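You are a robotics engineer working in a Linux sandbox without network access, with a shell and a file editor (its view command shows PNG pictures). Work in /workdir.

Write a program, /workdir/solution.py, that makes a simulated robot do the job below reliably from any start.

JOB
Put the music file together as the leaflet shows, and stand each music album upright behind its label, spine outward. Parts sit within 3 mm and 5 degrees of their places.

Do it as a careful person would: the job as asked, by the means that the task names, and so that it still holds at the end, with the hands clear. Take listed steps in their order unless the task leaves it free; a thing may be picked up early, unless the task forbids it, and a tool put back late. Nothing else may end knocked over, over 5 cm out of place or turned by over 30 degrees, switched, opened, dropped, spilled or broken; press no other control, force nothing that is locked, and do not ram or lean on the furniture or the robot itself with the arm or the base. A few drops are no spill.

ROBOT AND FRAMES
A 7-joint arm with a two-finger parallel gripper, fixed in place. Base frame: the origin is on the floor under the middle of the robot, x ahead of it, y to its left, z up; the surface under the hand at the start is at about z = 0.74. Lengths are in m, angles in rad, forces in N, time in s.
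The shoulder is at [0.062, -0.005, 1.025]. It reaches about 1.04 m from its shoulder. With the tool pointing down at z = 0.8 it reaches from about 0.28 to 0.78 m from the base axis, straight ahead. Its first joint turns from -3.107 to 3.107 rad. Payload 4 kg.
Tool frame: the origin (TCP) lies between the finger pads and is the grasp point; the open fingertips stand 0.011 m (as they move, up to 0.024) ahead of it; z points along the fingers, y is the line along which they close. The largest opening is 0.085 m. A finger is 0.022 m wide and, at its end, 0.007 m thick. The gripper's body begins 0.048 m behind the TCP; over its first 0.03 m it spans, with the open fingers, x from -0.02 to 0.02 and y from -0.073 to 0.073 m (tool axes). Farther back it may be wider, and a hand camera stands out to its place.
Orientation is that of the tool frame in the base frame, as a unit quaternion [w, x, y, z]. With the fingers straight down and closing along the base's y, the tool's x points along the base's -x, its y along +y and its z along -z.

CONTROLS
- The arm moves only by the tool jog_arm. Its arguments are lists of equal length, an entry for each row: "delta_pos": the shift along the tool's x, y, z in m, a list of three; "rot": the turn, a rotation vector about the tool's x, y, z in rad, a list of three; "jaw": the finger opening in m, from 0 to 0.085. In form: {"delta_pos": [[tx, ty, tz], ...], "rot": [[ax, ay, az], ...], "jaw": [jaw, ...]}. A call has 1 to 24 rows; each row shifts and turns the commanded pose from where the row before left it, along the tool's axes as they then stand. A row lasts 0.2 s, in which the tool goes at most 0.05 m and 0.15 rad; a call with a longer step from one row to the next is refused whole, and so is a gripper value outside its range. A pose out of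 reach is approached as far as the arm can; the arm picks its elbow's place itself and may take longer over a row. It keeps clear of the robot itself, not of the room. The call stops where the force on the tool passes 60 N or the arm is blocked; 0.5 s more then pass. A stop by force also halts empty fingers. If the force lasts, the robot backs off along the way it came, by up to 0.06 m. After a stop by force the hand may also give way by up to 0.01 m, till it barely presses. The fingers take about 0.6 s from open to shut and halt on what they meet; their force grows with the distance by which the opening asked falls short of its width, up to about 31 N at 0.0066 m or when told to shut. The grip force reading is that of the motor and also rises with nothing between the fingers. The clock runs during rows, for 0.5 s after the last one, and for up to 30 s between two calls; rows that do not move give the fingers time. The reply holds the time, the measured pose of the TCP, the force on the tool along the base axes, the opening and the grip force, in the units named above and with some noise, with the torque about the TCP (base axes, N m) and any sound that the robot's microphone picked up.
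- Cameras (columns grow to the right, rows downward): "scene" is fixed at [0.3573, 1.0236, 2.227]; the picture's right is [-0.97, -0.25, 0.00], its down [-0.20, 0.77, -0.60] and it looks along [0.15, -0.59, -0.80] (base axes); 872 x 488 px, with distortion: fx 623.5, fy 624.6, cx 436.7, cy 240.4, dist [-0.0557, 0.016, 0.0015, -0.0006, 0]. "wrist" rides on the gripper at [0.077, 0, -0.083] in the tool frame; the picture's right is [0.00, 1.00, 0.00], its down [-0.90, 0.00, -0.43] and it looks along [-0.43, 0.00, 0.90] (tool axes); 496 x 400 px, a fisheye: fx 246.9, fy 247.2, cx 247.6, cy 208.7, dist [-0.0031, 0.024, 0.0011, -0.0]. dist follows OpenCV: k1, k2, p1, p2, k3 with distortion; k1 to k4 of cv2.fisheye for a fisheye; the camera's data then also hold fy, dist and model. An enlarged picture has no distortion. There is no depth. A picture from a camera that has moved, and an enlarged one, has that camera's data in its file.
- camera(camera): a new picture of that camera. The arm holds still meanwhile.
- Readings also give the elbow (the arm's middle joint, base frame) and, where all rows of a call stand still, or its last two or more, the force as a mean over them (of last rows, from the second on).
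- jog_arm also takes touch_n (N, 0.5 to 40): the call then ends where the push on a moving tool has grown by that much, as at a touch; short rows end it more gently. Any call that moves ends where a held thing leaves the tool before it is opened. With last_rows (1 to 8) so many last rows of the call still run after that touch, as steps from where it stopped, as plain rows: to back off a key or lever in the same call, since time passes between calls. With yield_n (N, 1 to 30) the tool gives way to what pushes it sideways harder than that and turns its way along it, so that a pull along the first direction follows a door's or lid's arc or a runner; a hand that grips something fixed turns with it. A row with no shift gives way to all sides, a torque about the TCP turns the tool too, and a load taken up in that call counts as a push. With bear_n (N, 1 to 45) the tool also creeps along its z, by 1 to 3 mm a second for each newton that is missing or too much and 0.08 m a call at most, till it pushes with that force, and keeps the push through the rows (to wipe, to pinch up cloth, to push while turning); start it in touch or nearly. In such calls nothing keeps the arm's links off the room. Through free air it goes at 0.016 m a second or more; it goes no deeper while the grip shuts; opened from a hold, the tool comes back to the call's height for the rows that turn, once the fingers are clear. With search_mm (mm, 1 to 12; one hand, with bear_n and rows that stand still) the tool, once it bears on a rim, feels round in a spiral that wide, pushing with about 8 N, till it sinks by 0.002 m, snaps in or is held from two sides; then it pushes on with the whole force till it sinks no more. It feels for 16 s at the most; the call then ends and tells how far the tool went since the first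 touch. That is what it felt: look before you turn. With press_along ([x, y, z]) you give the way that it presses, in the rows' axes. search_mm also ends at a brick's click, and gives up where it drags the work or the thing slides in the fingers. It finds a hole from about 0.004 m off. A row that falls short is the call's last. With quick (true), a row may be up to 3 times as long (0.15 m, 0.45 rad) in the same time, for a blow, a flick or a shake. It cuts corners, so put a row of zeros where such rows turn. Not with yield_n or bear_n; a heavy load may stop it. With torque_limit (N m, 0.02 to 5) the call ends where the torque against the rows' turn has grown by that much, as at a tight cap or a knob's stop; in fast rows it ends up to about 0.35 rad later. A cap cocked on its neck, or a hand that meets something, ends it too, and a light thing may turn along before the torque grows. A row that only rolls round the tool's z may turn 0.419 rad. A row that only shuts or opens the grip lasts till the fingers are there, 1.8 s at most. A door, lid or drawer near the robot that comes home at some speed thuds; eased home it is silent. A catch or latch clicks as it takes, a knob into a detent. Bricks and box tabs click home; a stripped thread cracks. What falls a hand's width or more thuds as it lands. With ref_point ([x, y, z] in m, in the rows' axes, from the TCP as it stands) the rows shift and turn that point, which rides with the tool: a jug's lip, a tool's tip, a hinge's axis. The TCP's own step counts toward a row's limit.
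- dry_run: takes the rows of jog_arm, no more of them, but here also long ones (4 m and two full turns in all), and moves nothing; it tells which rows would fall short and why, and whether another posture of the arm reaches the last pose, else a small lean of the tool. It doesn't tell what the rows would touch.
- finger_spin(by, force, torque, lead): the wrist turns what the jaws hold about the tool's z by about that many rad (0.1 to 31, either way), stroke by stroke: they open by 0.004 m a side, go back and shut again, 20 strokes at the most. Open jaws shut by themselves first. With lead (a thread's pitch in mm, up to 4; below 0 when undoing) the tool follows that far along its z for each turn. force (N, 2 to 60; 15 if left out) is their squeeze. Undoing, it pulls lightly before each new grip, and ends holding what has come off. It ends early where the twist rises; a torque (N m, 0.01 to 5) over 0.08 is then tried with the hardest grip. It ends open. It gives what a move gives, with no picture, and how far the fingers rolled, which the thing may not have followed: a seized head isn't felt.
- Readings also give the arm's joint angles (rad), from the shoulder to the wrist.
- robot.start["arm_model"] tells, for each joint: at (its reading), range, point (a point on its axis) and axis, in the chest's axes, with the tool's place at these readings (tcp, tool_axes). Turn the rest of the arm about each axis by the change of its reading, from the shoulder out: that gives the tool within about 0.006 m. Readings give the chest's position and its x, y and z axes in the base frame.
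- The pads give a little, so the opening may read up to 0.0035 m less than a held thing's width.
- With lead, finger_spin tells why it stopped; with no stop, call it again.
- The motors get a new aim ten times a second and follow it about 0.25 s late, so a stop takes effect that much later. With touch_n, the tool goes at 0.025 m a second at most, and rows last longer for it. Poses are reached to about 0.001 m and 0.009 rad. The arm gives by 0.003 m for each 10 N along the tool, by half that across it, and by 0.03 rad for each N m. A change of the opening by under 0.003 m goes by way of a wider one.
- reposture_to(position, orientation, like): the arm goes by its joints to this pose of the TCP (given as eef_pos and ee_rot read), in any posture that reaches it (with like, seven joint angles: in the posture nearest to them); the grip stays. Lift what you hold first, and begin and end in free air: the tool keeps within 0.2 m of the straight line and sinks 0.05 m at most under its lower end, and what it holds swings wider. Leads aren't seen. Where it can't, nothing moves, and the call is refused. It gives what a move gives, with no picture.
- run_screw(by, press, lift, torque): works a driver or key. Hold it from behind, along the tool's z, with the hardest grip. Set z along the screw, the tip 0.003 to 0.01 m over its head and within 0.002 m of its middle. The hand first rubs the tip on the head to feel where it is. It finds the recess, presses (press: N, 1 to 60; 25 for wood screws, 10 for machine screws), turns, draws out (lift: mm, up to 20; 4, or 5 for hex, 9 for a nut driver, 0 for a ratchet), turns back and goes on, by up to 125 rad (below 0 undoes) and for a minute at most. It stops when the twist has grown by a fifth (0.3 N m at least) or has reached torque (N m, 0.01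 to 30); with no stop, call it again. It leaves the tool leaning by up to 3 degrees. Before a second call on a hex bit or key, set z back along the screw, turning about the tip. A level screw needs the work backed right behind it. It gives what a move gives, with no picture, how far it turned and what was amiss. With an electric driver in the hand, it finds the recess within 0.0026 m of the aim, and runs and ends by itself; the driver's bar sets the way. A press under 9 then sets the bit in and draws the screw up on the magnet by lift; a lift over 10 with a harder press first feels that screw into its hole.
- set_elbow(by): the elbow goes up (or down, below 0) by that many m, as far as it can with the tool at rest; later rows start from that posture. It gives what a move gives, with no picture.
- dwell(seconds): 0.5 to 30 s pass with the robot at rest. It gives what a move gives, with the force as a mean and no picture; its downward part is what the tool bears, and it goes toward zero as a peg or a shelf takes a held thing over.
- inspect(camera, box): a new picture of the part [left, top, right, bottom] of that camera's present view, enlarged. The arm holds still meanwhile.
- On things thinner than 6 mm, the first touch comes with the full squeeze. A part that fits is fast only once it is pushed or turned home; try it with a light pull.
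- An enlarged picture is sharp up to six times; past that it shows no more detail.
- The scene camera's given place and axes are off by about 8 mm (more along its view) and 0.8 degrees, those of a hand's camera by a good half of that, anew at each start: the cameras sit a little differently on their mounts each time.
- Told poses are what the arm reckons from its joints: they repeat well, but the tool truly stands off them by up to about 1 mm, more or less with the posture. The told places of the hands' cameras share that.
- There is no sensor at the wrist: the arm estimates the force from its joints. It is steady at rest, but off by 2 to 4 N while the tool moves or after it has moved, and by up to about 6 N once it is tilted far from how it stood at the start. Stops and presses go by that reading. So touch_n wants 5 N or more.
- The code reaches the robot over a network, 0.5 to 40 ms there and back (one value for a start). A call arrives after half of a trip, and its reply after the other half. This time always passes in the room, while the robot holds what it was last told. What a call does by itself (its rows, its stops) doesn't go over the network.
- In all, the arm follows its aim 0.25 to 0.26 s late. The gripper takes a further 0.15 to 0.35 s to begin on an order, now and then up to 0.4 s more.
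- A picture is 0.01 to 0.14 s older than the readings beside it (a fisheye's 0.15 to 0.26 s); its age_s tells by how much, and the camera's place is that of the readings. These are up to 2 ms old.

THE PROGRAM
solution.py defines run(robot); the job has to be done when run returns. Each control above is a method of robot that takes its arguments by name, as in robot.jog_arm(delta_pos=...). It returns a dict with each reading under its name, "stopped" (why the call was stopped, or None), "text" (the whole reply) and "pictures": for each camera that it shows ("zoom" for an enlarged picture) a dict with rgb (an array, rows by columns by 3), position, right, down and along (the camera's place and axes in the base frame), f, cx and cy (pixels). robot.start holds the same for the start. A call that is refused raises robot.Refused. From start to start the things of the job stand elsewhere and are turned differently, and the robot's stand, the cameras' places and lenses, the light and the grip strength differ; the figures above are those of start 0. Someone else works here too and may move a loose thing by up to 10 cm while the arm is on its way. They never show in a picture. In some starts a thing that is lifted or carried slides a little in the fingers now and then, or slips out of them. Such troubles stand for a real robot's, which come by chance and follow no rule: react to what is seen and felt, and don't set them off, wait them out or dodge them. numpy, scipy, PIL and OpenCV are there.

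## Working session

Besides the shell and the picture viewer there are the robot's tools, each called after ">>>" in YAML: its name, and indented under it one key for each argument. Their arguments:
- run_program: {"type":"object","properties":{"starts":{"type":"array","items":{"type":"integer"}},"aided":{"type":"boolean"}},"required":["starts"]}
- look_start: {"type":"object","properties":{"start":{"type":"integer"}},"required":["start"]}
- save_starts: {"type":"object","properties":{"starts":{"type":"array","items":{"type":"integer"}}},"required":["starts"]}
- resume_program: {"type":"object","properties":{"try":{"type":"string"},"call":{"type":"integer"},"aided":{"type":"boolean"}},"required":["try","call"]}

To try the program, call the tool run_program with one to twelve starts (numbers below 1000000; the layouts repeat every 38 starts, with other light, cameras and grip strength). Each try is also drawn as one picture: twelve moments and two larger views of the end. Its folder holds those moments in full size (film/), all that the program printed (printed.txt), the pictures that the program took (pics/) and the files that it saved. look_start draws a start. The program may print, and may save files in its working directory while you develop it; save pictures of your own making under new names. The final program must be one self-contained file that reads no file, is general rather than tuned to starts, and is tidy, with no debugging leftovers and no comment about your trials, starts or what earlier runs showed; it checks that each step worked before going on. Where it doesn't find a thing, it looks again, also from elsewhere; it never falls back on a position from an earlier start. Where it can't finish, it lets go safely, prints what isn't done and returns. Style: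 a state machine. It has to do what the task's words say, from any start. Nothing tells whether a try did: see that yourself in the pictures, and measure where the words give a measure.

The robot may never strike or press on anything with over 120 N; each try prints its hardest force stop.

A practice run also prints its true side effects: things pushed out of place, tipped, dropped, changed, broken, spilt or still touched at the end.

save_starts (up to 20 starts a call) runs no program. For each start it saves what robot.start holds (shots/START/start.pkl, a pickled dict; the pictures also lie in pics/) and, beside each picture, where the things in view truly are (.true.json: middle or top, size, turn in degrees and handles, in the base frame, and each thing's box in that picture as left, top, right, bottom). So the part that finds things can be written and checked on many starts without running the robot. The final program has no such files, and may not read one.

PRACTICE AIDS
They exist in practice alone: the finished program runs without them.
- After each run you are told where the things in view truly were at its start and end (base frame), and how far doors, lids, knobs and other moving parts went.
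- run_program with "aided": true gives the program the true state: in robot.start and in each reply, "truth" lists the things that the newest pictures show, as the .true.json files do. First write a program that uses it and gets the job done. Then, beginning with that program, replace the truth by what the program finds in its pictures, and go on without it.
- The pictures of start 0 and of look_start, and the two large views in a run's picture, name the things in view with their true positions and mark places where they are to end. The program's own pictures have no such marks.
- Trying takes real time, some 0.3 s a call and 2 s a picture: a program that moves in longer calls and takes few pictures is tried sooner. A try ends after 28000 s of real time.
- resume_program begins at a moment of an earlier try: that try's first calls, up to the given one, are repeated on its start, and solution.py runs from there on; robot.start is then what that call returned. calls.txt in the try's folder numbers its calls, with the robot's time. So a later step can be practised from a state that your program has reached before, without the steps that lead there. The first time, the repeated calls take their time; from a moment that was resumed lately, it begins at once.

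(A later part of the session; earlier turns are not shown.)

```bash
cd /workdir/dev; cat s/d_arm.py; cat z_debug.py; cat x/b1.py
```

```text
# ---------------------------------------------------------------- moving

class Trouble(Exception):
    """A step did not work out."""


class Blocked(Trouble):
    """The hand or the held part met something."""


class Dropped(Trouble):
    """The held part has left the fingers."""


class Slid(Trouble):
    """The held part no longer hangs in the fingers as it has to."""


class Stuck(Trouble):
    """The part does not go into its place, and may have turned in the fingers."""


class Unseen(Trouble):
    """A thing does not show where it was looked for."""


def fingertip(opening):
    """How far the fingertips stand ahead of the tool's origin."""
    return 24 - 13 * ((opening - 10) / 75) ** 2


def hand_points(opening):
    """Points that fill the fingers, the gripper, the wrist and the camera, in the tool's frame."""
    half, tip = opening / 2, fingertip(opening)
    boxes = [((-11, half, tip - 20), (11, half + 9, tip)), ((-12, half, -20), (12, half + 16, tip - 20)),
             ((-21, half, -48), (21, half + 36, -17)), ((-23, 0, -110), (23, 74, -46)),
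             ((-46, 0, -330), (46, 46, -85)), ((40, 0, -115), (102, 26, -66))]
    grids = [np.meshgrid(*(np.linspace(a, b, 2 + int((b - a) / 7)) for a, b in zip(*box))) for box in boxes]
    points = np.concatenate([np.reshape(grid, (3, -1)).T for grid in grids])
    return np.r_[points, points * (1, -1, 1)]


def edge_grips(label):
    """Poses of the tool with its fingertips round two edges of a label, each with the width there."""
    ways = [(0, z) for z in (44, 38, 31, 24, 17, 11)] + [(2, 31)]
    leans = (0, 12, -12, 24, -24, 45, -45, 35, -35)
    for depth, (axis, z), lean in itertools.product((6, 3.5, 1), ways, leans):
        if abs(label[2, axis]) < 0.4:
            y = label[:3, axis] * (1 if label[1, axis] < 0 else -1)
            x = np.cross(y, (0, 0, -1)) / norm(y[:2])
            tip = frame(np.c_[x, y, np.cross(x, y)], apply(label, (0, 0, z))) @ pitch(lean)
            width = LABEL.size[axis]
            for turn in (0, 180):
                yield tip @ shift(z=depth - fingertip(width)) @ yaw(turn), width


def face_grips(shape):
    """Ways to pinch a flat part at its rim, the surest first.

    Each is the tool's pose in the part's frame before the fingers shut, its pose once they have
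    drawn the part straight, and the opening to come with.
    """
    points, grips = shape.skin(6000)[0], []
    body = hand_points(0)
    body = body[(abs(body[:, 1]) < 1) & (body[:, 2] < -40)]
    for lean in range(-90, 91, 15):
        across, _, along = apply(inv(pointing(lean)), points).T
        for x, depth in itertools.product(np.arange(across.min() + 9, across.max() - 9, 10), (28, 18, 11)):
            line = along[abs(across - x) < 3]
            pad = pointing(lean) @ shift(x, 0, line.min() + depth / 2)
            lever = abs(pad[0, 3]) + abs(x - across.mean())
            for turn in (0, 180):
                back = shift(z=depth / 2 - fingertip(20)) @ yaw(turn)
                if np.ptp(line) < depth + 5 or shape.covers(apply(pad @ back, body), 8).any():
                    continue
                for askew in (0, 12, -12, 24, -24, 36, -36, 48, -48):
                    opening = round(shape.size[1] + 12 + depth * np.tan(np.radians(abs(askew))))
                    risk = 2 * abs(askew) - 1.5 * depth + lever / 5 + abs(lean - 20) / 5 + turn / 12
                    grips.append((risk, pad @ roll(askew) @ back, pad @ back, opening))
    return [grip[1:] for grip in sorted(grips, key=lambda grip: grip[0])]


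class Relief:
    """How high some (shape, pose) solids stand over the mat, on a grid of 1 mm round a pose."""

    SIZE = 1400

    def __init__(self, middle, solids):
        self.grid = shift(self.SIZE / 2, self.SIZE / 2) @ inv(middle)
        heights = np.zeros((self.SIZE, self.SIZE), np.float32)
        tops = [apply(self.grid @ pose, [(x0, y0, z), (x1, y0, z), (x1, y1, z), (x0, y1, z)])
                for shape, pose in solids for (x0, y0, _), (x1, y1, z) in shape.boxes]
        for top in sorted(tops, key=lambda top: top[0, 2]):
            cv2.fillConvexPoly(heights, np.int32(top[:, 1::-1].round()), top[0, 2])
        self.heights = cv2.dilate(heights, np.ones((5, 5)))

    def clearance(self, pose, points):
        points = apply(self.grid @ pose, points)
        x, y = np.clip(points[:, :2].round().astype(int), 0, self.SIZE - 1).T
        return (points[:, 2] - self.heights[x, y]).min()


class Arm:
    """Moves the tool through poses and keeps the latest readings."""

    FARTHEST, NEAREST = 722.0, 270.0

    def __init__(self, robot):
        self.robot = robot
        model = robot.start["arm_model"]
        chest = frame(np.transpose(robot.start["chest axes"]),
                      np.multiply(robot.start["chest position"], 1000))
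        self.zero, self.limits = np.array(model["at"]), np.array(model["range"])
        self.pivots = apply(chest, np.multiply(model["point"], 1000))
        self.axes = np.array(model["axis"]) @ chest[:3, :3].T
        self.axes /= norm(self.axes, axis=1, keepdims=True)
        self.home = chest @ frame(Rotation.from_matrix(np.transpose(model["tool_axes"])).as_matrix(),
                                  np.multiply(model["tcp"], 1000))
        self.shoulder, self.wrist = self.pivots[1], apply(inv(self.home), self.pivots[5])
        self.jaw, self.holding = 85.0, False
        self.read(robot.start)
        self.aim = self.pose

    def read(self, reply):
        w, x, y, z = reply["ee_rot"]
        self.pose = frame(Rotation.from_quat([x, y, z, w]).as_matrix(),
                          np.multiply(reply["eef_pos"], 1000))
        self.force = np.array(reply.get("mean force", reply["contact_force"]))
        self.opening = reply["gripper_width"] * 1000
        self.joints = np.array(reply["joint angles"])
        return reply

    def level(self):
        """Whether the fingers point ahead rather than down."""
        return leaning(self.aim) > 60

    def stretch(self, pose):
        return norm(apply(pose, self.wrist) - self.shoulder)

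    def reachable(self, pose):
        """The pose, drawn back where it is too far, and moved off where the arm would meet itself."""
        for _ in range(200):
            wrist = apply(pose, self.wrist) - self.shoulder
            if norm(wrist) > self.FARTHEST:
                pose = shift(x=-2) @ pose
            elif norm(wrist - (0, 0, 420)) < 270:
                pose = shift(x=2) @ pose
            elif norm(wrist) < self.NEAREST:
                pose = shift(z=2) @ pose
            else:
                break
        return pose

    def at_ease(self, pose, most_lean):
        """Whether the arm works well at a pose: in reach, the fingers neither too flat nor turned back."""
        return (self.NEAREST < self.stretch(pose) < self.FARTHEST - 15
                and leaning(pose) < most_lean and pose[0, 2] > -0.3)

    def attains(self, pose):
        """Whether the joints' ranges allow a pose."""
        return norm(untwist(inv(pose) @ self.forward(self.posture(pose)))) < 2

    def forward(self, joints):
        """The tool's pose at these joint angles."""
        motion = np.eye(4)
        for pivot, axis, angle in zip(self.pivots, self.axes, joints - self.zero):
            motion = motion @ twist(np.r_[pivot, np.degrees(axis * angle)]) @ shift(*-pivot)
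        return motion @ self.home

    def posture(self, goal):
        """Joint angles for a pose, with the elbow on top and the forearm hardly rolled."""
        def misses(joints):
            error = untwist(inv(goal) @ self.forward(joints))
            return np.r_[error[:3] / 5, error[3:], joints[2]]

        x, y, _ = apply(goal, self.wrist) - self.shoulder
        bearing, lean = np.arctan2(y, x), np.radians(leaning(goal))
        righting = Rotation.align_vectors([(0, 0, -1)], [goal[:3, 2]])[0].as_matrix()
        side = yaw(-np.degrees(bearing))[:3, :3] @ righting @ goal[:3, :3]
        spin = np.arctan2(side[0, 1], -side[1, 1])
        low, high = self.limits.T + ((0.02,), (-0.02,))
        start = np.clip([bearing, 0.3, 0, 1.5, 0, 1.4 - 1.5 * lean, spin], low, high)
        return least_squares(misses, start, bounds=(low, high), max_nfev=30).x

    def swing(self, goal):
        """Go through free air by the joints, ending in a well-defined posture."""
        x, y, z, w = Rotation.from_matrix(goal[:3, :3]).as_quat()
        try:
            reply = self.robot.reposture_to(position=(goal[:3, 3] / 1000).tolist(),
                                            orientation=[w, x, y, z],
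                                            like=self.posture(goal).tolist())
        except self.robot.Refused:
            self.move(goal)
        else:
            self.settle(self.read(reply), goal)

    def move(self, *goals, step=45.0, turn=8.0, rest=2, touch=None):
        """Go along straight lines, by at most step and turn in each row, then rest some rows."""
        poses = [self.aim]
        for goal in goals:
            start = poses[-1]
            line, arc = goal[:3, 3] - start[:3, 3], untwist(inv(start) @ goal) * (0, 0, 0, 1, 1, 1)
            count = int(max(1, np.ceil(norm(line) / step - 1e-6), np.ceil(norm(arc) / turn - 1e-6)))
            poses += [shift(*line * k / count) @ start @ twist(arc * k / count)
                      for k in range(1, count + 1)]
        poses += poses[-1:] * rest
        for first in range(0, len(poses) - 1, 24):
            batch = poses[first:first + 25]
            rows = np.array([untwist(inv(a) @ b) for a, b in zip(batch, batch[1:])])
            reply = self.robot.jog_arm(delta_pos=(rows[:, :3] / 1000).tolist(),
                                       rot=np.radians(rows[:, 3:]).tolist(),
                                       jaw=[self.jaw / 1000] * len(rows),
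                                       **({"touch_n": touch} if touch else {}))
            self.settle(self.read(reply), batch[-1])

    def settle(self, reply, goal):
        arrived = not reply["stopped"] and distance(self.pose, goal) < 8
        self.aim = goal if arrived else self.pose
        if self.holding and (self.opening < 1.2 or "left the tool" in (reply["stopped"] or "")):
            self.holding = False
            raise Dropped("the part left the fingers")
        if not arrived:
            raise Blocked(reply["stopped"] or "the arm fell short")

    def grip(self, opening):
        self.jaw, self.holding = min(opening, 85.0), False
        self.move(self.aim, rest=0)

    def rise(self, height, **options):
        """Go straight up to a height of the tool, drawing back as the arm's reach demands."""
        way = height - self.aim[2, 3]
        if way > 0.5:
            shares = np.linspace(0, 1, 2 + int(way / 45))[1:]
            self.move(*(self.reachable(shift(z=way * share) @ self.aim) for share in shares), **options)




# ================================================================ DEV WRAPPER (not part of the final program)
import pickle, builtins, traceback
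np.set_printoptions(precision=1, suppress=True, linewidth=220)
class D: n = 0; t = 0; truth = []; job = None; last = {}; stop_after = None; until = None
def log(*a):
    with open('log.txt', 'a') as f: builtins.print(f'{D.t:5.0f}', *a, file=f)
def print(*a): log('PRINT', *a); builtins.print(f'{D.t:.0f}', *a)
NAMES = {'mirror panel': 'mirror panel', 'divider': 'file divider', 'label': 'file label', 'album': 'music album'}
def terr(name, shape, pose):
    c = apply(pose, (0, 0, shape.size[2] / 2)); L = [t for t in D.truth if t['name'] == name]
    if not L: return ''
    t = min(L, key=lambda t: norm(np.multiply(t['centre'], 1e3) - c))
    return f"err {c - np.multiply(t['centre'], 1e3)} tyaw {t['yaw']} tilt {t['tilt']}"
def perr(part, pose=None): return terr(NAMES[part.kind.name], part.kind.shape, part.pose if pose is None else pose)
def pz(P): return np.r_[P[:3, 3], heading(P)]
def wrap(cls, name, after=None, before=None):
    f = getattr(cls, name) if cls else globals()[name]
    def g(*a, **k):
        if before: before(*a, **k)
        r = f(*a, **k)
        if after: after(r, *a, **k)
        return r
    setattr(cls, name, g) if cls else globals().__setitem__(name, g)
def note(reply):
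    D.t = reply.get('t', D.t)
    if reply.get('truth'): D.truth = reply['truth']
    for l in reply.get('text', '').split('\n'):
        if 'heard' in l: log('   SOUND', l[:120])
class Spy:
    def __init__(s, r): s.r = r; s.start = r.start; s.Refused = r.Refused
    def __getattr__(s, n):
        def f(**k):
            drop = n == 'jog_arm' and dropping(s, k)
            try: o = getattr(s.r, n)(**k)
            except s.r.Refused as e: log('   REFUSED', n, str(e)[:200]); raise
            note(o)
            if drop: a = D.job.arm; a.read(o); a.aim, a.holding = a.pose, False; D.job.part.troubles = min(D.job.part.troubles, 3); raise Dropped('test')
            if o['stopped']: log('   STOP', n, o['stopped'].split(';')[0][:110], 'F', o.get('contact_force'))
            if 'short' in o['text']: log('   SHORT', o['text'][:200])
            if n == 'reposture_to' and abs(np.subtract(o['joint angles'], k['like'])).max() > 0.3: log('   POSTURE', np.round(k['like'], 2).tolist(), o['joint angles'])
            return o
        return f
def saved(v, eye, picture):
    D.n += 1; j = D.job
    pickle.dump(dict(pic=picture, w=eye.arm.opening / 1e3, lens=eye.lens.copy(), balance=eye.balance, truth=D.truth,
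        file=j and j.file, held=j and j.held, part=j and j.part and (j.part.kind.name, j.part.kind is STANDING, j.part.colour, j.part.pose),
        parts=j and [(p.kind.name, p.kind is STANDING, p.colour, p.goal, p.pose, p.done) for p in j.parts], homes=j and [p.home for p in j.parts], firsts=j and [p.first for p in j.parts], fallen=j and j.fallen, slots=j and j.album_slots, extra=j and getattr(j, 'faces', None)), open(f'v{D.n:03d}.pkl', 'wb'))
wrap(Eye, 'view', saved)
wrap(Scan, 'best', lambda r, *a, **k: D.last.__setitem__('scan', max(round(r[1], 2), D.last.get('scan', 0))) or D.last.setdefault('scans', []).append(round(r[1], 2)))
wrap(None, 'fit', lambda r, *a, **k: D.last.setdefault('fit', []).append(round(float(r[1]), 2)))
wrap(Job, 'look_in_hand', lambda r, j, drops: log('   sag', f'v{D.n}', np.round([drops[r[1].argmax()], r[1].max()], 2).tolist()))
wrap(None, 'read_order', lambda r, *a, **k: log('   order', f'v{D.n}', r))
wrap(None, 'calibrate', lambda r, v, p, lens: log('   cal', np.round(lens, 2).tolist(), pz(r[0]), round(r[1], 2), terr('music file', FILE, r[0]), take()))
def take():
    s = f"v{D.n} scan {D.last.get('scan')} fit {D.last.get('fit')}"; D.last.clear(); return s
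wrap(Job, 'measure', lambda r, j, p, *a: log('   measure', take(), pz(p.pose), perr(p)))
wrap(Job, 'track_file', lambda r, j, v: log('   file', take(), pz(j.file), terr('music file', FILE, j.file)))
wrap(Job, 'check_hold', lambda r, j: log('   hold', take(), 'grip', inv(j.held)[:3, 3], perr(j.part, j.arm.aim @ j.held)))
wrap(Job, 'verify', lambda r, j, p, v: log('   verify', p.name(), take(), untwist(inv(j.file @ p.goal) @ p.pose), p.done, perr(p)))
wrap(Job, 'react', lambda r, j, s, t: log('   REACT', take(), '->', r.name))
def surveyed(r, j):
    log('   scores', f'v{D.n}', D.last.get('scans')); D.last.clear()
    for p in j.parts:
        if not p.done: log('     ', p.name(), None if p.pose is None else (pz(inv(j.file) @ p.pose), perr(p)))
    if D.stop_after == 'survey': raise SystemExit
wrap(Job, 'survey', surveyed)
_feel = Job.feel_down
def feel(j, path, start, end, *a, **k):
    D.forces = []
    try:
        for h in _feel(j, path, start, end, *a, **k): D.forces.append(f'BEAR@{h:.0f}'); yield h
    finally: log('   feel', start, ' '.join(D.forces[-26:])); D.forces = None
Job.feel_down = feel; D.forces = None
wrap(Job, 'bring', lambda r, j, *a, **k: D.forces is not None and D.forces.append(f'{j.arm.force[2]:.1f}'))
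wrap(Job, 'lower', lambda r, j, *a: log('   lower', round(r, 1), 'F', j.arm.force))
for _s in State:
    if _s is not State.DONE: wrap(Job, _s.name.lower(), before=lambda j, _s=_s: log(_s.name, j.part.name() if j.part else '', j.arm.joints, take() if D.last else ''))
wrap(Job, 'find_rack', lambda r, j: log('   rack', take(), pz(inv(j.file) @ j.rack)))
wrap(None, 'find_colour', lambda r, *a: log('   spot', f'v{D.n}', r[0], round(float(r[1]), 2)))
wrap(None, 'fit_outline', lambda r, *a: log('   outline', f'v{D.n}', r[0][:3, 3], round(r[1], 2)))
wrap(None, 'right_way_up', lambda r, *a: log('   fallen top', np.round(r[:3, 2], 2).tolist(), 'tilt', round(np.degrees(np.arccos(r[2, 2]))), 'x', np.round(r[:3, 0], 2).tolist(), terr('file label', LABEL, r)))
wrap(Job, 'plan_label_grip', lambda r, j: log('   plan', r[2].name, r[1], 'tip', apply(inv(j.fallen) @ r[0], (0, 0, fingertip(r[1]))), 'z', np.round(r[0][:3, 2], 2).tolist(), 'x', np.round(r[0][:3, 0], 2).tolist()))
wrap(Job, 'pick_up_label', lambda r, j: log('   picked', round(j.arm.opening, 1), j.arm.joints))
wrap(Job, 'pick_up_board', lambda r, j: log('   picked', round(j.arm.opening, 1), j.arm.joints))
def relpose(j, P): return f"{(inv(j.file) @ P @ shift(z=j.part.kind.shape.size[2] / 2))[:3, 3]} rot {untwist(inv(j.file) @ P)[3:]} tilt {np.degrees(np.arccos(min(1, P[2, 2]))):.0f}"
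wrap(Job, 'search_board', lambda r, j: log('   board', f'v{D.n}', relpose(j, j.fallen), perr(j.part, j.fallen), 'cover', D.last.pop('cover', None), r.name))
wrap(None, 'evolve', lambda r, *a: D.last.__setitem__('cover', round(r[1], 3)))
wrap(Job, 'plan_board_grip', lambda r, j: log('   plan', r[2], 'tip', apply(inv(j.fallen) @ r[0], (0, 0, 24)), 'askew', round(norm(untwist(inv(j.fallen) @ r[0] @ r[1])[3:])), 'z', np.round(r[0][:3, 2], 2).tolist(), 'x', np.round(r[0][:3, 0], 2).tolist(), 'lean', round(leaning(inv(r[1])))))
wrap(Arm, 'grip', lambda r, a, o: D.job and D.job.fallen is not None and log('   grip', o, '->', round(a.opening, 1), a.force))
D.drops = None; D.state = None
def dropping(s, k):
    j = D.job
    if not (D.drops and D.state in ('CARRY', 'STAND_UP') and j.arm.holding): return False
    what = D.drops(j)
    if what is None: return False
    P = j.arm.aim
    for i, (d, r) in enumerate(zip(k['delta_pos'], k['rot'])):
        P = P @ twist(np.r_[np.multiply(d, 1e3), np.degrees(r)]); Q = inv(j.file) @ P @ j.held
        if (Q[2, 3] > what[1] if what[0] == 'z' else abs(Q[1, 3]) < what[1] or i == len(k['rot']) - 1 and abs(Q[1, 3]) < 75):
            n = min(len(k['rot']), i + 4); k['delta_pos'], k['rot'] = k['delta_pos'][:n] + [[0, 0, 0]] * 4, k['rot'][:n] + [[0, 0, 0]] * 4
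            k['jaw'] = k['jaw'][:i] + [(j.part.kind.shape.size[1] + 4) / 1e3] * (n - i + 4)
            for q in k: k[q] = k[q][:24]
            log('   TESTDROP', what, Q[:3, 3]); j.part.tests = getattr(j.part, 'tests', 0) + 1
            return True
    return False
wrap(Job, 'fly_to', lambda r, j, *a: log('   place', (inv(j.file) @ r)[:3, 3], j.arm.joints))
RESUME = []
def restore(robot):
    def when(e): return [float(l.split()[1]) for l in open(f'/workdir/runs/{e[0]}/calls.txt') if l.split()[0] == str(e[1])][0]
    run, call, view, state, *more = min(RESUME, key=lambda e: abs(when(e) - robot.start['t']))
    start = pickle.load(open(f"/workdir/shots/{run.split('start')[1].split('_')[0]}/start.pkl", 'rb'))
    spy = Spy(robot); spy.start = {**start, **{k: v for k, v in robot.start.items() if k != 'pictures'}}
    job = Job(spy); D.job = job; note(robot.start)
    p = pickle.load(open(f'/workdir/runs/{run}/v{view:03d}.pkl', 'rb'))
    job.eye.lens[:], job.eye.balance, job.file = p['lens'], p['balance'], p['file']
    K = {'mirror panel': MIRROR, 'divider': WALL, 'label': TAG, 'album': LYING}
    job.parts = [Part(STANDING if q[1] else K[q[0]], q[2], q[3], q[4], q[4], q[5]) for q in p['parts']]
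    first = next(f['parts'] for f in (pickle.load(open(f'/workdir/runs/{run}/v{n:03d}.pkl', 'rb')) for n in range(15, 60)) if f['part']) if not p.get('homes') else None
    for q, h in zip(job.parts, p.get('homes') or [f[4] for f in first]): q.home = h
    for q, f in zip(job.parts, next(f['parts'] for f in (pickle.load(open(f'/workdir/runs/{run}/v{n:03d}.pkl', 'rb')) for n in range(15, 60)) if f['part']) if not p.get('firsts') else [[0] * 4 + [f] for f in p['firsts']]): q.first = f[4] if p.get('firsts') or f[4] is None else f[4]
    job.album_slots = p.get('slots') or [q.pose @ shift(x=-30) for q in job.parts if q.kind is LYING][:1]
    if p['part']: job.part = [q for q in job.parts if q.kind.name == p['part'][0] and q.colour == p['part'][2] and (q.pose is p['part'][3] or (q.pose is not None and p['part'][3] is not None and np.allclose(q.pose, p['part'][3])))][0]
    job.held, job.surveys = p['held'], 1
    job.arm.holding = bool(robot.start['grip_force'] > 15 and 1.2 < job.arm.opening < 17); job.arm.jaw = 0 if job.arm.holding else round(job.arm.opening)
    return job, State[state], more
def run(robot):
    D.job = None
    if RESUME: job, state, more = restore(robot)
    else: job, state, more = Job(Spy(robot)), State.FIND_FILE, ()
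    D.job = job
    try:
        for f in more: f(job)
        while state is not State.DONE:
            D.state = state.name
            try: state = getattr(job, state.name.lower())()
            except (Trouble, robot.Refused, ValueError) as trouble:
                if not isinstance(trouble, Trouble): print('BUG', traceback.format_exc()[-400:])
                state = job.react(state, trouble)
            if D.until and D.until(job, state): break
    except SystemExit: pass
    except Exception: print(traceback.format_exc()[-900:])
    for t in D.truth: log('END', t['name'], t['centre'], t['yaw'], t['tilt'])
def random_drops(j):
    if not hasattr(D, 'rng'): D.rng = np.random.default_rng(int(j.eye.first.image.sum()) % 1000003); D.plates = D.rng.random() < 0.6; D.plan = {}
    p = j.part
    if p.kind is TAG or getattr(p, 'tests', 0) or (p.kind.cue is plate_cue and not D.plates): return None
    key = id(p), p.kind
    if key not in D.plan:
        y = abs((inv(j.file) @ p.home)[1, 3]); r = D.rng
        chance = {MIRROR: 0.4, WALL: 0.7, STANDING: 0.8, LYING: 0.08}[p.kind]
        D.plan[key] = None if r.random() > chance else ('z', r.uniform(70, p.kind.carried - 10)) if r.random() < 0.25 or p.kind is LYING else ('y', r.uniform(30, y))
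    return D.plan[key]
D.drops = random_drops
```

```bash
cd /workdir/dev; sed -n 1,480p s/e_job.py
```

```text
# ---------------------------------------------------------------- the job

@dataclass(frozen=True, eq=False)
class Kind:
    """How one kind of part is handled."""
    name: str
    shape: Shape
    grip_at: tuple      # x and z of the grasp on the part
    lean: float         # of the fingers at the grasp
    gap: float          # opening that goes round the part
    release: float      # opening that lets go of it in the file
    sunk: float         # how deep it stands in its holder
    most_sag: float     # how far it may slide in the fingers before it is gripped anew
    carried: float      # height of its foot over the mat on the way
    cue: object         # what tells how it hangs in the fingers


MIRROR = Kind("mirror panel", PANEL, (0, 128), 15, 24, 20, 27, 17, 182, plate_cue)
WALL = Kind("divider", DIVIDER, (5, 112), 20, 20, 14, 27, 16, 182, plate_cue)
TAG = Kind("label", LABEL, (0, 58), 0, 20, 11, 15, 12, 100, label_cue)
LYING = Kind("album", ALBUM_LYING, (0, 134), 0, 28, 28, 46, 5, 190, album_cue)
STANDING = Kind("album", ALBUM_STANDING, (0, 201), 20, 36, 19, 46, 13, 250, album_cue)

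HOLDER_FLOOR = 6.0      # over the mat
FILE_FLOOR = 12.0
TRAVEL_HEIGHT = 290.0
UPEND = shift(z=74) @ pitch(90) @ shift(z=-105)     # the standing album within the lying one


@dataclass(eq=False)
class Part:
    kind: Kind
    colour: str
    goal: np.ndarray                # in the file's frame
    pose: np.ndarray = None         # where it was last seen at rest
    home: np.ndarray = None         # where it last stood in its holder
    done: bool = False
    first: np.ndarray = None        # where it was first seen
    dropped: bool = False
    troubles: int = 0

    def name(self):
        return f"{self.colour} {self.kind.name}"

    def paint(self):
        """The colour of its upper edge; the pages at an album's head have none."""
        return None if self.kind is STANDING else self.colour


class State(enum.Enum):
    FIND_FILE = enum.auto()
    CALIBRATE = enum.auto()
    READ_LEAFLET = enum.auto()
    CHOOSE = enum.auto()
    SURVEY = enum.auto()
    DRAW_FILE = enum.auto()
    LOCATE = enum.auto()
    GRASP = enum.auto()
    STAND_UP = enum.auto()
    CARRY = enum.auto()
    INSERT = enum.auto()
    CHECK = enum.auto()
    PUT_BACK = enum.auto()
    SEARCH_LABEL = enum.auto()
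    PICK_UP_LABEL = enum.auto()
    LAY_LABEL = enum.auto()
    SEARCH_BOARD = enum.auto()
    PICK_UP_BOARD = enum.auto()
    STAND_FALLEN = enum.auto()
    WITHDRAW = enum.auto()
    REVIEW = enum.auto()
    FINISH = enum.auto()
    DONE = enum.auto()


class Job:
    """The state machine. Each state is the method of its name, and gives the next state."""

    MOST_TROUBLES = 14

    def __init__(self, robot):
        self.arm = Arm(robot)
        self.eye = Eye(robot, self.arm)
        self.file = shift(600, 0, 742)      # until it is found: the middle of the reach
        self.parts, self.part = [], None
        self.held = np.eye(4)               # the held part in the tool's frame
        self.album_slots = []
        self.drawn = False                  # whether the file has been pulled nearer
        self.rack = self.relief = None      # the emptied rack, and all that stands on the mat
        self.fallen = None                  # the pose of a fallen part, until it stands again
        self.surveys = self.troubles = self.reviews = 0

    def run(self):
        state = State.FIND_FILE
        while state is not State.DONE:
            try:
                state = getattr(self, state.name.lower())()
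            except (Trouble, self.arm.robot.Refused, ValueError) as trouble:
                state = self.react(state, trouble)

    def react(self, state, trouble):
        """The state that deals with a step gone wrong."""
        part = self.part
        print(f"{state.name.lower()}{f' ({part.name()})' if part else ''}: {trouble}")
        if state is State.FINISH:
            return State.DONE
        if part is None:
            self.troubles += 1
            if self.troubles > self.MOST_TROUBLES:
                return State.FINISH
            return State.CHOOSE if self.parts else State.FIND_FILE
        part.troubles += 1
        spent = part.troubles > self.MOST_TROUBLES
        if self.arm.holding:
            return self.react_holding(state, trouble, spent)
        if spent:
            return State.FINISH
        if state is State.CHECK and not isinstance(trouble, (Stuck, Unseen)):
            return State.CHECK
        if isinstance(trouble, Unseen):
            return self.look_again(state)
        if state is State.INSERT:
            part.pose = self.file @ part.goal
        if isinstance(trouble, Dropped) and part.kind is not TAG:
            part.pose, part.dropped = None, True
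        return State.WITHDRAW

    def react_holding(self, state, trouble, spent):
        """Try again with the part in the hand, or put it down to grip it afresh."""
        if spent and state in (State.PUT_BACK, State.LAY_LABEL, State.STAND_FALLEN):
            return State.FINISH
        if self.fallen is not None:
            lay = self.part.kind is TAG and state is not State.LAY_LABEL
            return State.LAY_LABEL if lay else State.STAND_FALLEN
        again = state in (State.CARRY, State.INSERT) and self.part.troubles % 3
        return State.CARRY if again and not isinstance(trouble, (Slid, Stuck)) else State.PUT_BACK

    def look_again(self, state):
        """The next way to look for the part: in the holders, in the file, or all over the mat."""
        part = self.part
        part.pose = None
        if part.home is None or state in (State.SEARCH_LABEL, State.SEARCH_BOARD):
            return State.SURVEY
        if state is State.CHOOSE:
            in_file = part.kind is TAG or part.kind is not LYING and self.surveys % 2 == 0
            return State.CHECK if in_file else State.SEARCH_BOARD
        if part.kind is TAG:
            return State.SEARCH_LABEL
        return State.SEARCH_BOARD if part.dropped else State.SURVEY

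    # ---- helpers

    def travel(self, goal, jaw=None):
        """Take the hand, and what it holds, over everything to a pose."""
        arm, height = self.arm, self.file[2, 3] + TRAVEL_HEIGHT
        if arm.holding:
            height += self.part.kind.carried - 60
        elif max(leaning(arm.aim), leaning(goal)) > 50:
            height += 70
        arm.rise(height, rest=0)
        arm.swing(arm.reachable(shift(z=max(0, height - goal[2, 3])) @ goal))
        arm.jaw = jaw or arm.jaw
        arm.move(arm.reachable(goal))

    def solids(self, but=None):
        """The parts that may hide something from the camera."""
        known = [part for part in self.parts if part.pose is not None and part is not but]
        solids = [(part.kind.shape, self.file @ part.goal if part.done else part.pose)
                  for part in known if not (part is self.part and self.arm.holding)]
        if self.arm.holding:
            solids.append((self.part.kind.shape, self.arm.aim @ self.held))
        return solids

    def in_file(self, pose):
        return (abs((inv(self.file) @ pose)[:2, 3]) < 100).all()

    def look_at_file(self):
        return self.eye.close(apply(self.file, FILE.corners()))

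    def track_file(self, views):
        """Bring the file's pose up to date; it is loose and may have been moved."""
        solids, fits = self.solids(), []
        for span, turn, step, enough in ((0, 0, 0, 0.68), (14, 4, 1.0, 0.41), (130, 30, 2.0, 0.5)):
            guess = self.file
            if span > 100:
                views = views + [self.eye.wide()]
                solids = solids[-1:] if self.arm.holding else []
            if span:
                turns = np.arange(-turn, turn + step, step)
                guess, _ = Scan(FILE, guess, views, (span, span), turns, step, solids=solids).best()
            fits.append(fit(FILE, guess, views, (2, 2, 0.3, 0, 0, 1), solids=solids))
            pose, support = max(fits, key=lambda found: found[1])
            if support > enough:
                moved = distance(pose, self.file)
                self.file = pose
                return moved
        raise Trouble("the file does not show")

    def measure(self, part, span):
        """Look at a part from where the hand is, within a span of where it is thought to be."""
        shape = part.kind.shape
        top = shape.corners()[1::2]
        view = self.eye.close(apply(part.pose, np.r_[top + (*span, 0), top - (*span, 0)]))
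        scan = Scan(shape, part.pose, [view], span, np.arange(-6, 6.1, 0.75), 0.5, part.paint())
        pose, score = scan.best(() if self.in_file(part.pose) else self.solids(but=part))
        pose, support = fit(shape, pose, [view], (1, 1, 0, 0, 0, 2), radii=(0.8, 0.6))
        if support < 0.4 or score < (0.45 if part.kind is STANDING else 0.22):
            raise Unseen("it is not where it was")
        part.pose = pose

    def sag(self):
        """How far the held part is known to have slid down since it was gripped."""
        return inv(self.held)[2, 3] - self.part.kind.grip_at[1]

    def look_in_hand(self, drops):
        """A view of the held part, and for each drop below its pose how well that fits the view."""
        kind = self.part.kind
        ends = apply(self.arm.aim @ self.held, kind.shape.ends)
        view = self.eye.close([*ends, *(ends - (0, 0, 35)), self.arm.aim[:3, 3]])
        return view, kind.cue(kind.shape, view.tool @ self.held, view, drops, self.part.colour)

    def find_far_corner(self):
        """While a gripped plate still stands, its far corner tells where it is along its length."""
        drops = np.arange(-14, 14, 0.2)
        view, score = self.look_in_hand(drops)
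        if score.max() > 0.15:
            camera = apply(inv(view.tool @ self.held), view.camera()[:3, 3])
            x, _, z = camera - self.part.kind.shape.ends[0]
            drop = drops[score.argmax()]
            self.held = self.held @ shift(x=x * drop / (z + drop))

    def check_hold(self):
        """See how the part hangs. Gives how far it has slid since the last look, None if unclear."""
        if self.arm.level() or self.fallen is not None:
            return None
        least = -max(0, self.sag())
        drops = np.arange(least - 7, 45, 0.2)
        view, score = self.look_in_hand(drops)
        score *= np.interp(drops, (least - 4, least - 2.5), (0.5, 1))
        score *= np.interp(abs(drops), (1.5, 2.5, 45), (1, 0.9, 0.7))
        if score.max() < 0.08:
            return None
        sag = drops[score.argmax()]
        pose, _ = fit(self.part.kind.shape, shift(z=-sag) @ view.tool @ self.held, [view],
                      (0, 0.3, 0, 0, 0, 0.1), radii=(1.0, 0.7))
        self.held = inv(view.tool) @ pose
        return sag

    def require_hold(self):
        if self.check_hold() is None:
            raise Slid("it does not show in the fingers as it should")
        if self.sag() > self.part.kind.most_sag:
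            raise Slid("it has slid too far in the fingers")

    def gap(self, part):
        """The opening that goes round a part where it stands."""
        return part.kind.release + 5 if self.in_file(part.pose) else part.kind.gap

    def grasp_pose(self, part):
        """The tool's pose at the grasp, leaning as far as the reach calls for."""
        (x, z), lean = part.kind.grip_at, part.kind.lean
        if part.kind is TAG and self.in_file(part.pose):
            z = max(z, self.file[2, 3] + 113 - part.pose[2, 3])
        while part.kind is LYING and lean < 40 and self.arm.stretch(
                part.pose @ shift(x, 0, z + 55) @ pointing(lean)) > Arm.FARTHEST:
            lean += 1
        return part.pose @ shift(x, 0, z) @ pointing(lean)

    def bring(self, *poses, **options):
        """Move so that the held part goes through these poses."""
        self.arm.move(*(pose @ inv(self.held) for pose in poses), **options)

    def lift(self):
        """Raise the held part to the height at which it is carried."""
        way = self.file[2, 3] + self.part.kind.carried - (self.arm.aim @ self.held)[2, 3]
        self.arm.rise(self.arm.aim[2, 3] + way, step=15, rest=0)

    def feel_down(self, path, start, end, limit, step=2.0):
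        """Lower the part along path(height) in steps, and yield each height at which it bears."""
        self.bring(path(start + 3), path(start), step=20, rest=3)
        free, height = self.arm.force[2], start
        while height > end:
            height = max(end, height - step)
            self.bring(path(height))
            while self.arm.force[2] - free > limit:
                yield height

    def enter(self, path, start, end, across, onward=0, limit=3.0, step=2.0):
        """Lower the part into a slot; where it bears on the rim, slide it to and fro across it."""
        sweeps = [1.5, 2.5, 3.5, 2.0, 3.0]
        for height in self.feel_down(path, start, end, limit, step):
            if not sweeps:
                raise Stuck("it does not go into its slot")
            width = sweeps.pop(0)
            if (self.check_hold() or 0) > 2:
                self.bring(path(height + 3), path(height))
                continue
            ends = [shift(*across * width * side + onward * width) @ path(height) for side in (1, 1, -1, -1)]
            self.bring(*ends, path(height), step=1.3)

    def lower(self, path, floor):
        """Lower the part within its slot until it bears. Gives how far over the floor it is then."""
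        try:
            self.bring(path(floor + 10), touch=12)
            self.bring(path(floor - 8), step=1.5, touch=7)
        except Blocked:
            pass
        return (self.arm.pose @ self.held - path(floor))[2, 3]

    def seat(self, path, floor, slack=3):
        over = self.lower(path, floor)
        if over > slack and over - (self.check_hold() or 0) > slack + 1:
            raise Stuck("it does not go all the way down")

    def let_go(self):
        self.arm.grip(max(self.part.kind.gap, self.arm.opening + 10))

    def set_down(self, pose):
        """Stand the held part in a slot of a holder, from above, and let go."""
        sunk = self.part.kind.sunk
        askew = self.arm.level() or self.fallen is not None and self.part.kind is not TAG
        droop = 12 if askew else 0

        def path(height):
            return shift(z=height) @ pose @ shift(y=aside)

        for aside in (0, 2.5, -2.5, 4.5, -4.5):
            try:
                self.enter(path, sunk + 12 + droop, max(6, sunk - 12), pose[:3, 1], limit=4, step=3)
                self.seat(path, 0, 3 + droop)
            except Stuck:
                continue
            self.let_go()
            self.part.pose = path(0)
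            return
        raise Stuck("it does not go into its holder")

    # ---- getting ready

    def find_file(self):
        views = []
        height = 1130 + 30 * (self.troubles % 3)
        for y in (0, 200, -200):
            self.travel(shift(480 + 40 * (self.troubles % 2), y, height) @ pointing(20))
            views.append(self.eye.wide())
        middle = shift(600, 0, self.file[2, 3])
        self.file, score = Scan(FILE, middle, views, (250, 400), np.arange(-45, 46, 3), 2.5).best()
        if score < 0.22:
            raise Unseen("the file does not show")
        return State.CALIBRATE

    def calibrate(self):
        """Measure how the camera truly sits on the hand, from views of the file all round."""
        views, poses = [], []
        for x, y, z, turn, lean in ((-60, -110, 280, 0, 20), (-40, 0, 250, -70, 15),
                                    (0, 0, 250, 0, 0), (-150, 0, 270, 0, 40),
                                    (-40, 0, 250, 70, 15), (-60, 110, 280, 0, 20)):
            self.travel(self.file @ yaw(turn) @ shift(x, y, z) @ pointing(lean))
            view = self.look_at_file()
            scans = [Scan(FILE, self.file @ shift(z=dz), [view], (15, 15), np.arange(-3, 4, 1.5), 1.25)
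                     for dz in range(-20, 21, 5)]
            guess, _ = max((scan.best() for scan in scans), key=lambda found: found[1])
            pose, support = fit(FILE, guess, [view], (5, 5, 5, 1, 1, 2), radii=(2, 1.5, 1, 1))
            if support > 0.5:
                views.append(view)
                poses.append(pose)
        if len(views) < 5:
            raise Unseen("the file does not show from all sides")
        self.file, support = calibrate(views, poses, self.eye.lens)
        if support < 0.5:
            self.eye.lens[:] = 0
            raise Unseen("the views of the file do not agree")
        white = np.median([view.sample(view.project(apply(self.file, (x, y, FILE_FLOOR))[None]))[0]
                           for view in views for x in (-20, 20) for y in (-25, 25)], 0)
        self.eye.balance = self.eye.balance * white.mean() / white
        return State.READ_LEAFLET

    def read_leaflet(self):
        """Read the order of the labels; two views have to agree on it."""
        orders = []
        for x, y, turn in ((-40, 0, 0), (-20, 70, 0), (-20, -70, 0), (-60, 0, 30), (-60, 0, -30)):
            stand = self.file @ shift(x, y) @ yaw(turn)
            self.travel(stand @ shift(z=330) @ pointing(45))
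            view = self.eye.close(apply(stand, [(220, -160, 0), (220, 160, 0), (400, 0, 250)]))
            order = read_order(view, self.file @ shift(100, 0, 160))
            if order and order in orders:
                break
            orders.append(order)
        else:
            raise Unseen("the leaflet cannot be read")
        side = 90 if self.file[1, 3] > -1 else -90
        places = list(zip(order, COMPARTMENTS))
        self.parts = (
            [Part(MIRROR, "copper", shift(82.8, 0, FILE_FLOOR) @ yaw(side))]
            + [Part(WALL, "pink", shift(1.5, y, FILE_FLOOR)) for y in DIVIDER_SLOTS]
            + [Part(TAG, colour, shift(-84.9, y, 48) @ yaw(90)) for colour, y in places]
            + [Part(LYING, colour, shift(1.4, y, FILE_FLOOR)) for colour, y in places])
        return State.SURVEY

    # ---- finding the parts

    def survey(self):
        """Look over the table on both sides of the file for the parts whose places are unknown."""
        x, aside, z = ((-50, 0, 320), (-90, 50, 370), (-10, -50, 350))[self.surveys % 3]
        self.surveys += 1
        views, front = [], []
        for y in (320, 200, -200, -320) if self.surveys == 1 else (340, 200, 0, -200, -340):
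            self.travel(self.file @ shift(x, y + aside, z) @ pointing(5), jaw=85)
            views.append(self.eye.close(apply(self.file, [(-190, y - 200, 40), (110, y + 200, 130)])))
            front.append(self.eye.close(apply(self.file, [(-200, y - 130, 50), (-110, y + 130, 50)])))
        missing = [part for part in self.parts if part.pose is None]
        scans = {}
        for part in sorted(missing, key=lambda part: -part.kind.shape.size.prod()):
            kind = part.kind
            if (kind, part.colour) not in scans:
                if kind is TAG:
                    grid = shift(-170, 0, HOLDER_FLOOR) @ yaw(90), front, (480, 110), np.arange(-30, 31, 6), 1
                else:
                    grid = shift(-20, 0, HOLDER_FLOOR), views, (220, 540), np.arange(-20, 21, 1.5), 1.5
                scans[kind, part.colour] = Scan(kind.shape, self.file @ grid[0], *grid[1:], part.paint())
            margin, least = (45, 0.11) if kind is TAG else (12, 0.27)
            pose, score = scans[kind, part.colour].best(self.solids() + [(FILE, self.file)], margin)
            if score > least:
                part.pose = part.home = pose
                part.first = pose if part.first is None else part.first
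        return State.CHOOSE

    def choose(self):
        """The next part: the leaflet's order of kinds, and among albums the outermost first."""
        left = [part for part in self.parts if not part.done]
        if not left:
            self.part = None
            return State.REVIEW
        peers = [part for part in left if part.kind.name == left[0].kind.name]
        seen = [part for part in peers if part.pose is not None]
        if not seen:
            self.part = peers[0]
            raise Unseen("it is nowhere to be seen")
        self.part = max(seen, key=lambda part: (part.kind is STANDING, distance(part.pose, self.file)))
        if self.part.kind is MIRROR and not self.drawn and self.overreach() > 0:
            return State.DRAW_FILE
        return State.LOCATE

    def overreach(self):
        """By how much the arm is too short to hold the panel upright over its rails."""
        grip = shift(z=125 + MIRROR.grip_at[1]) @ pointing(MIRROR.lean)
        return self.arm.stretch(self.file @ self.part.goal @ grip) - Arm.FARTHEST

    def draw_file(self):
        """Pull the empty file a little nearer, with the fingers behind its front wall."""
        arm, hook = self.arm, shift(-55, 0, 82) @ pointing()
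        self.travel(self.file @ shift(z=150) @ hook, jaw=56)
        self.track_file([self.look_at_file()])
        way = min(38, self.overreach() + 10)
        arm.move(self.file @ shift(z=45) @ hook, rest=0)
        arm.move(self.file @ hook, touch=12)
        self.drawn = True
        arm.move(self.file @ shift(x=-12 - way) @ hook, step=4, touch=25)
        self.file = self.file @ shift(x=-way)
        arm.move(self.file @ hook, self.file @ shift(z=150) @ hook, step=25)
        self.track_file([self.look_at_file()])
        return State.CHOOSE

    def locate(self):
        """Measure the part from above, and once more just before the fingers go round it."""
        part = self.part
        self.fallen = None
        over = part.kind.shape.size[2] - part.kind.grip_at[1]
        back = -70 if part.kind is TAG else 0
        self.travel(shift(z=over + 105) @ self.grasp_pose(part) @ shift(x=back), jaw=self.gap(part))
        self.measure(part, (22, 14))
        self.arm.move(self.arm.reachable(shift(z=over + 36) @ self.grasp_pose(part)))
        self.measure(part, (3, 3))
        if not self.in_file(part.pose):
            part.home = part.pose
        if part.kind is LYING:
            self.album_slots.append(part.pose @ shift(x=-30))
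        return State.GRASP

    # ---- handling a part
```

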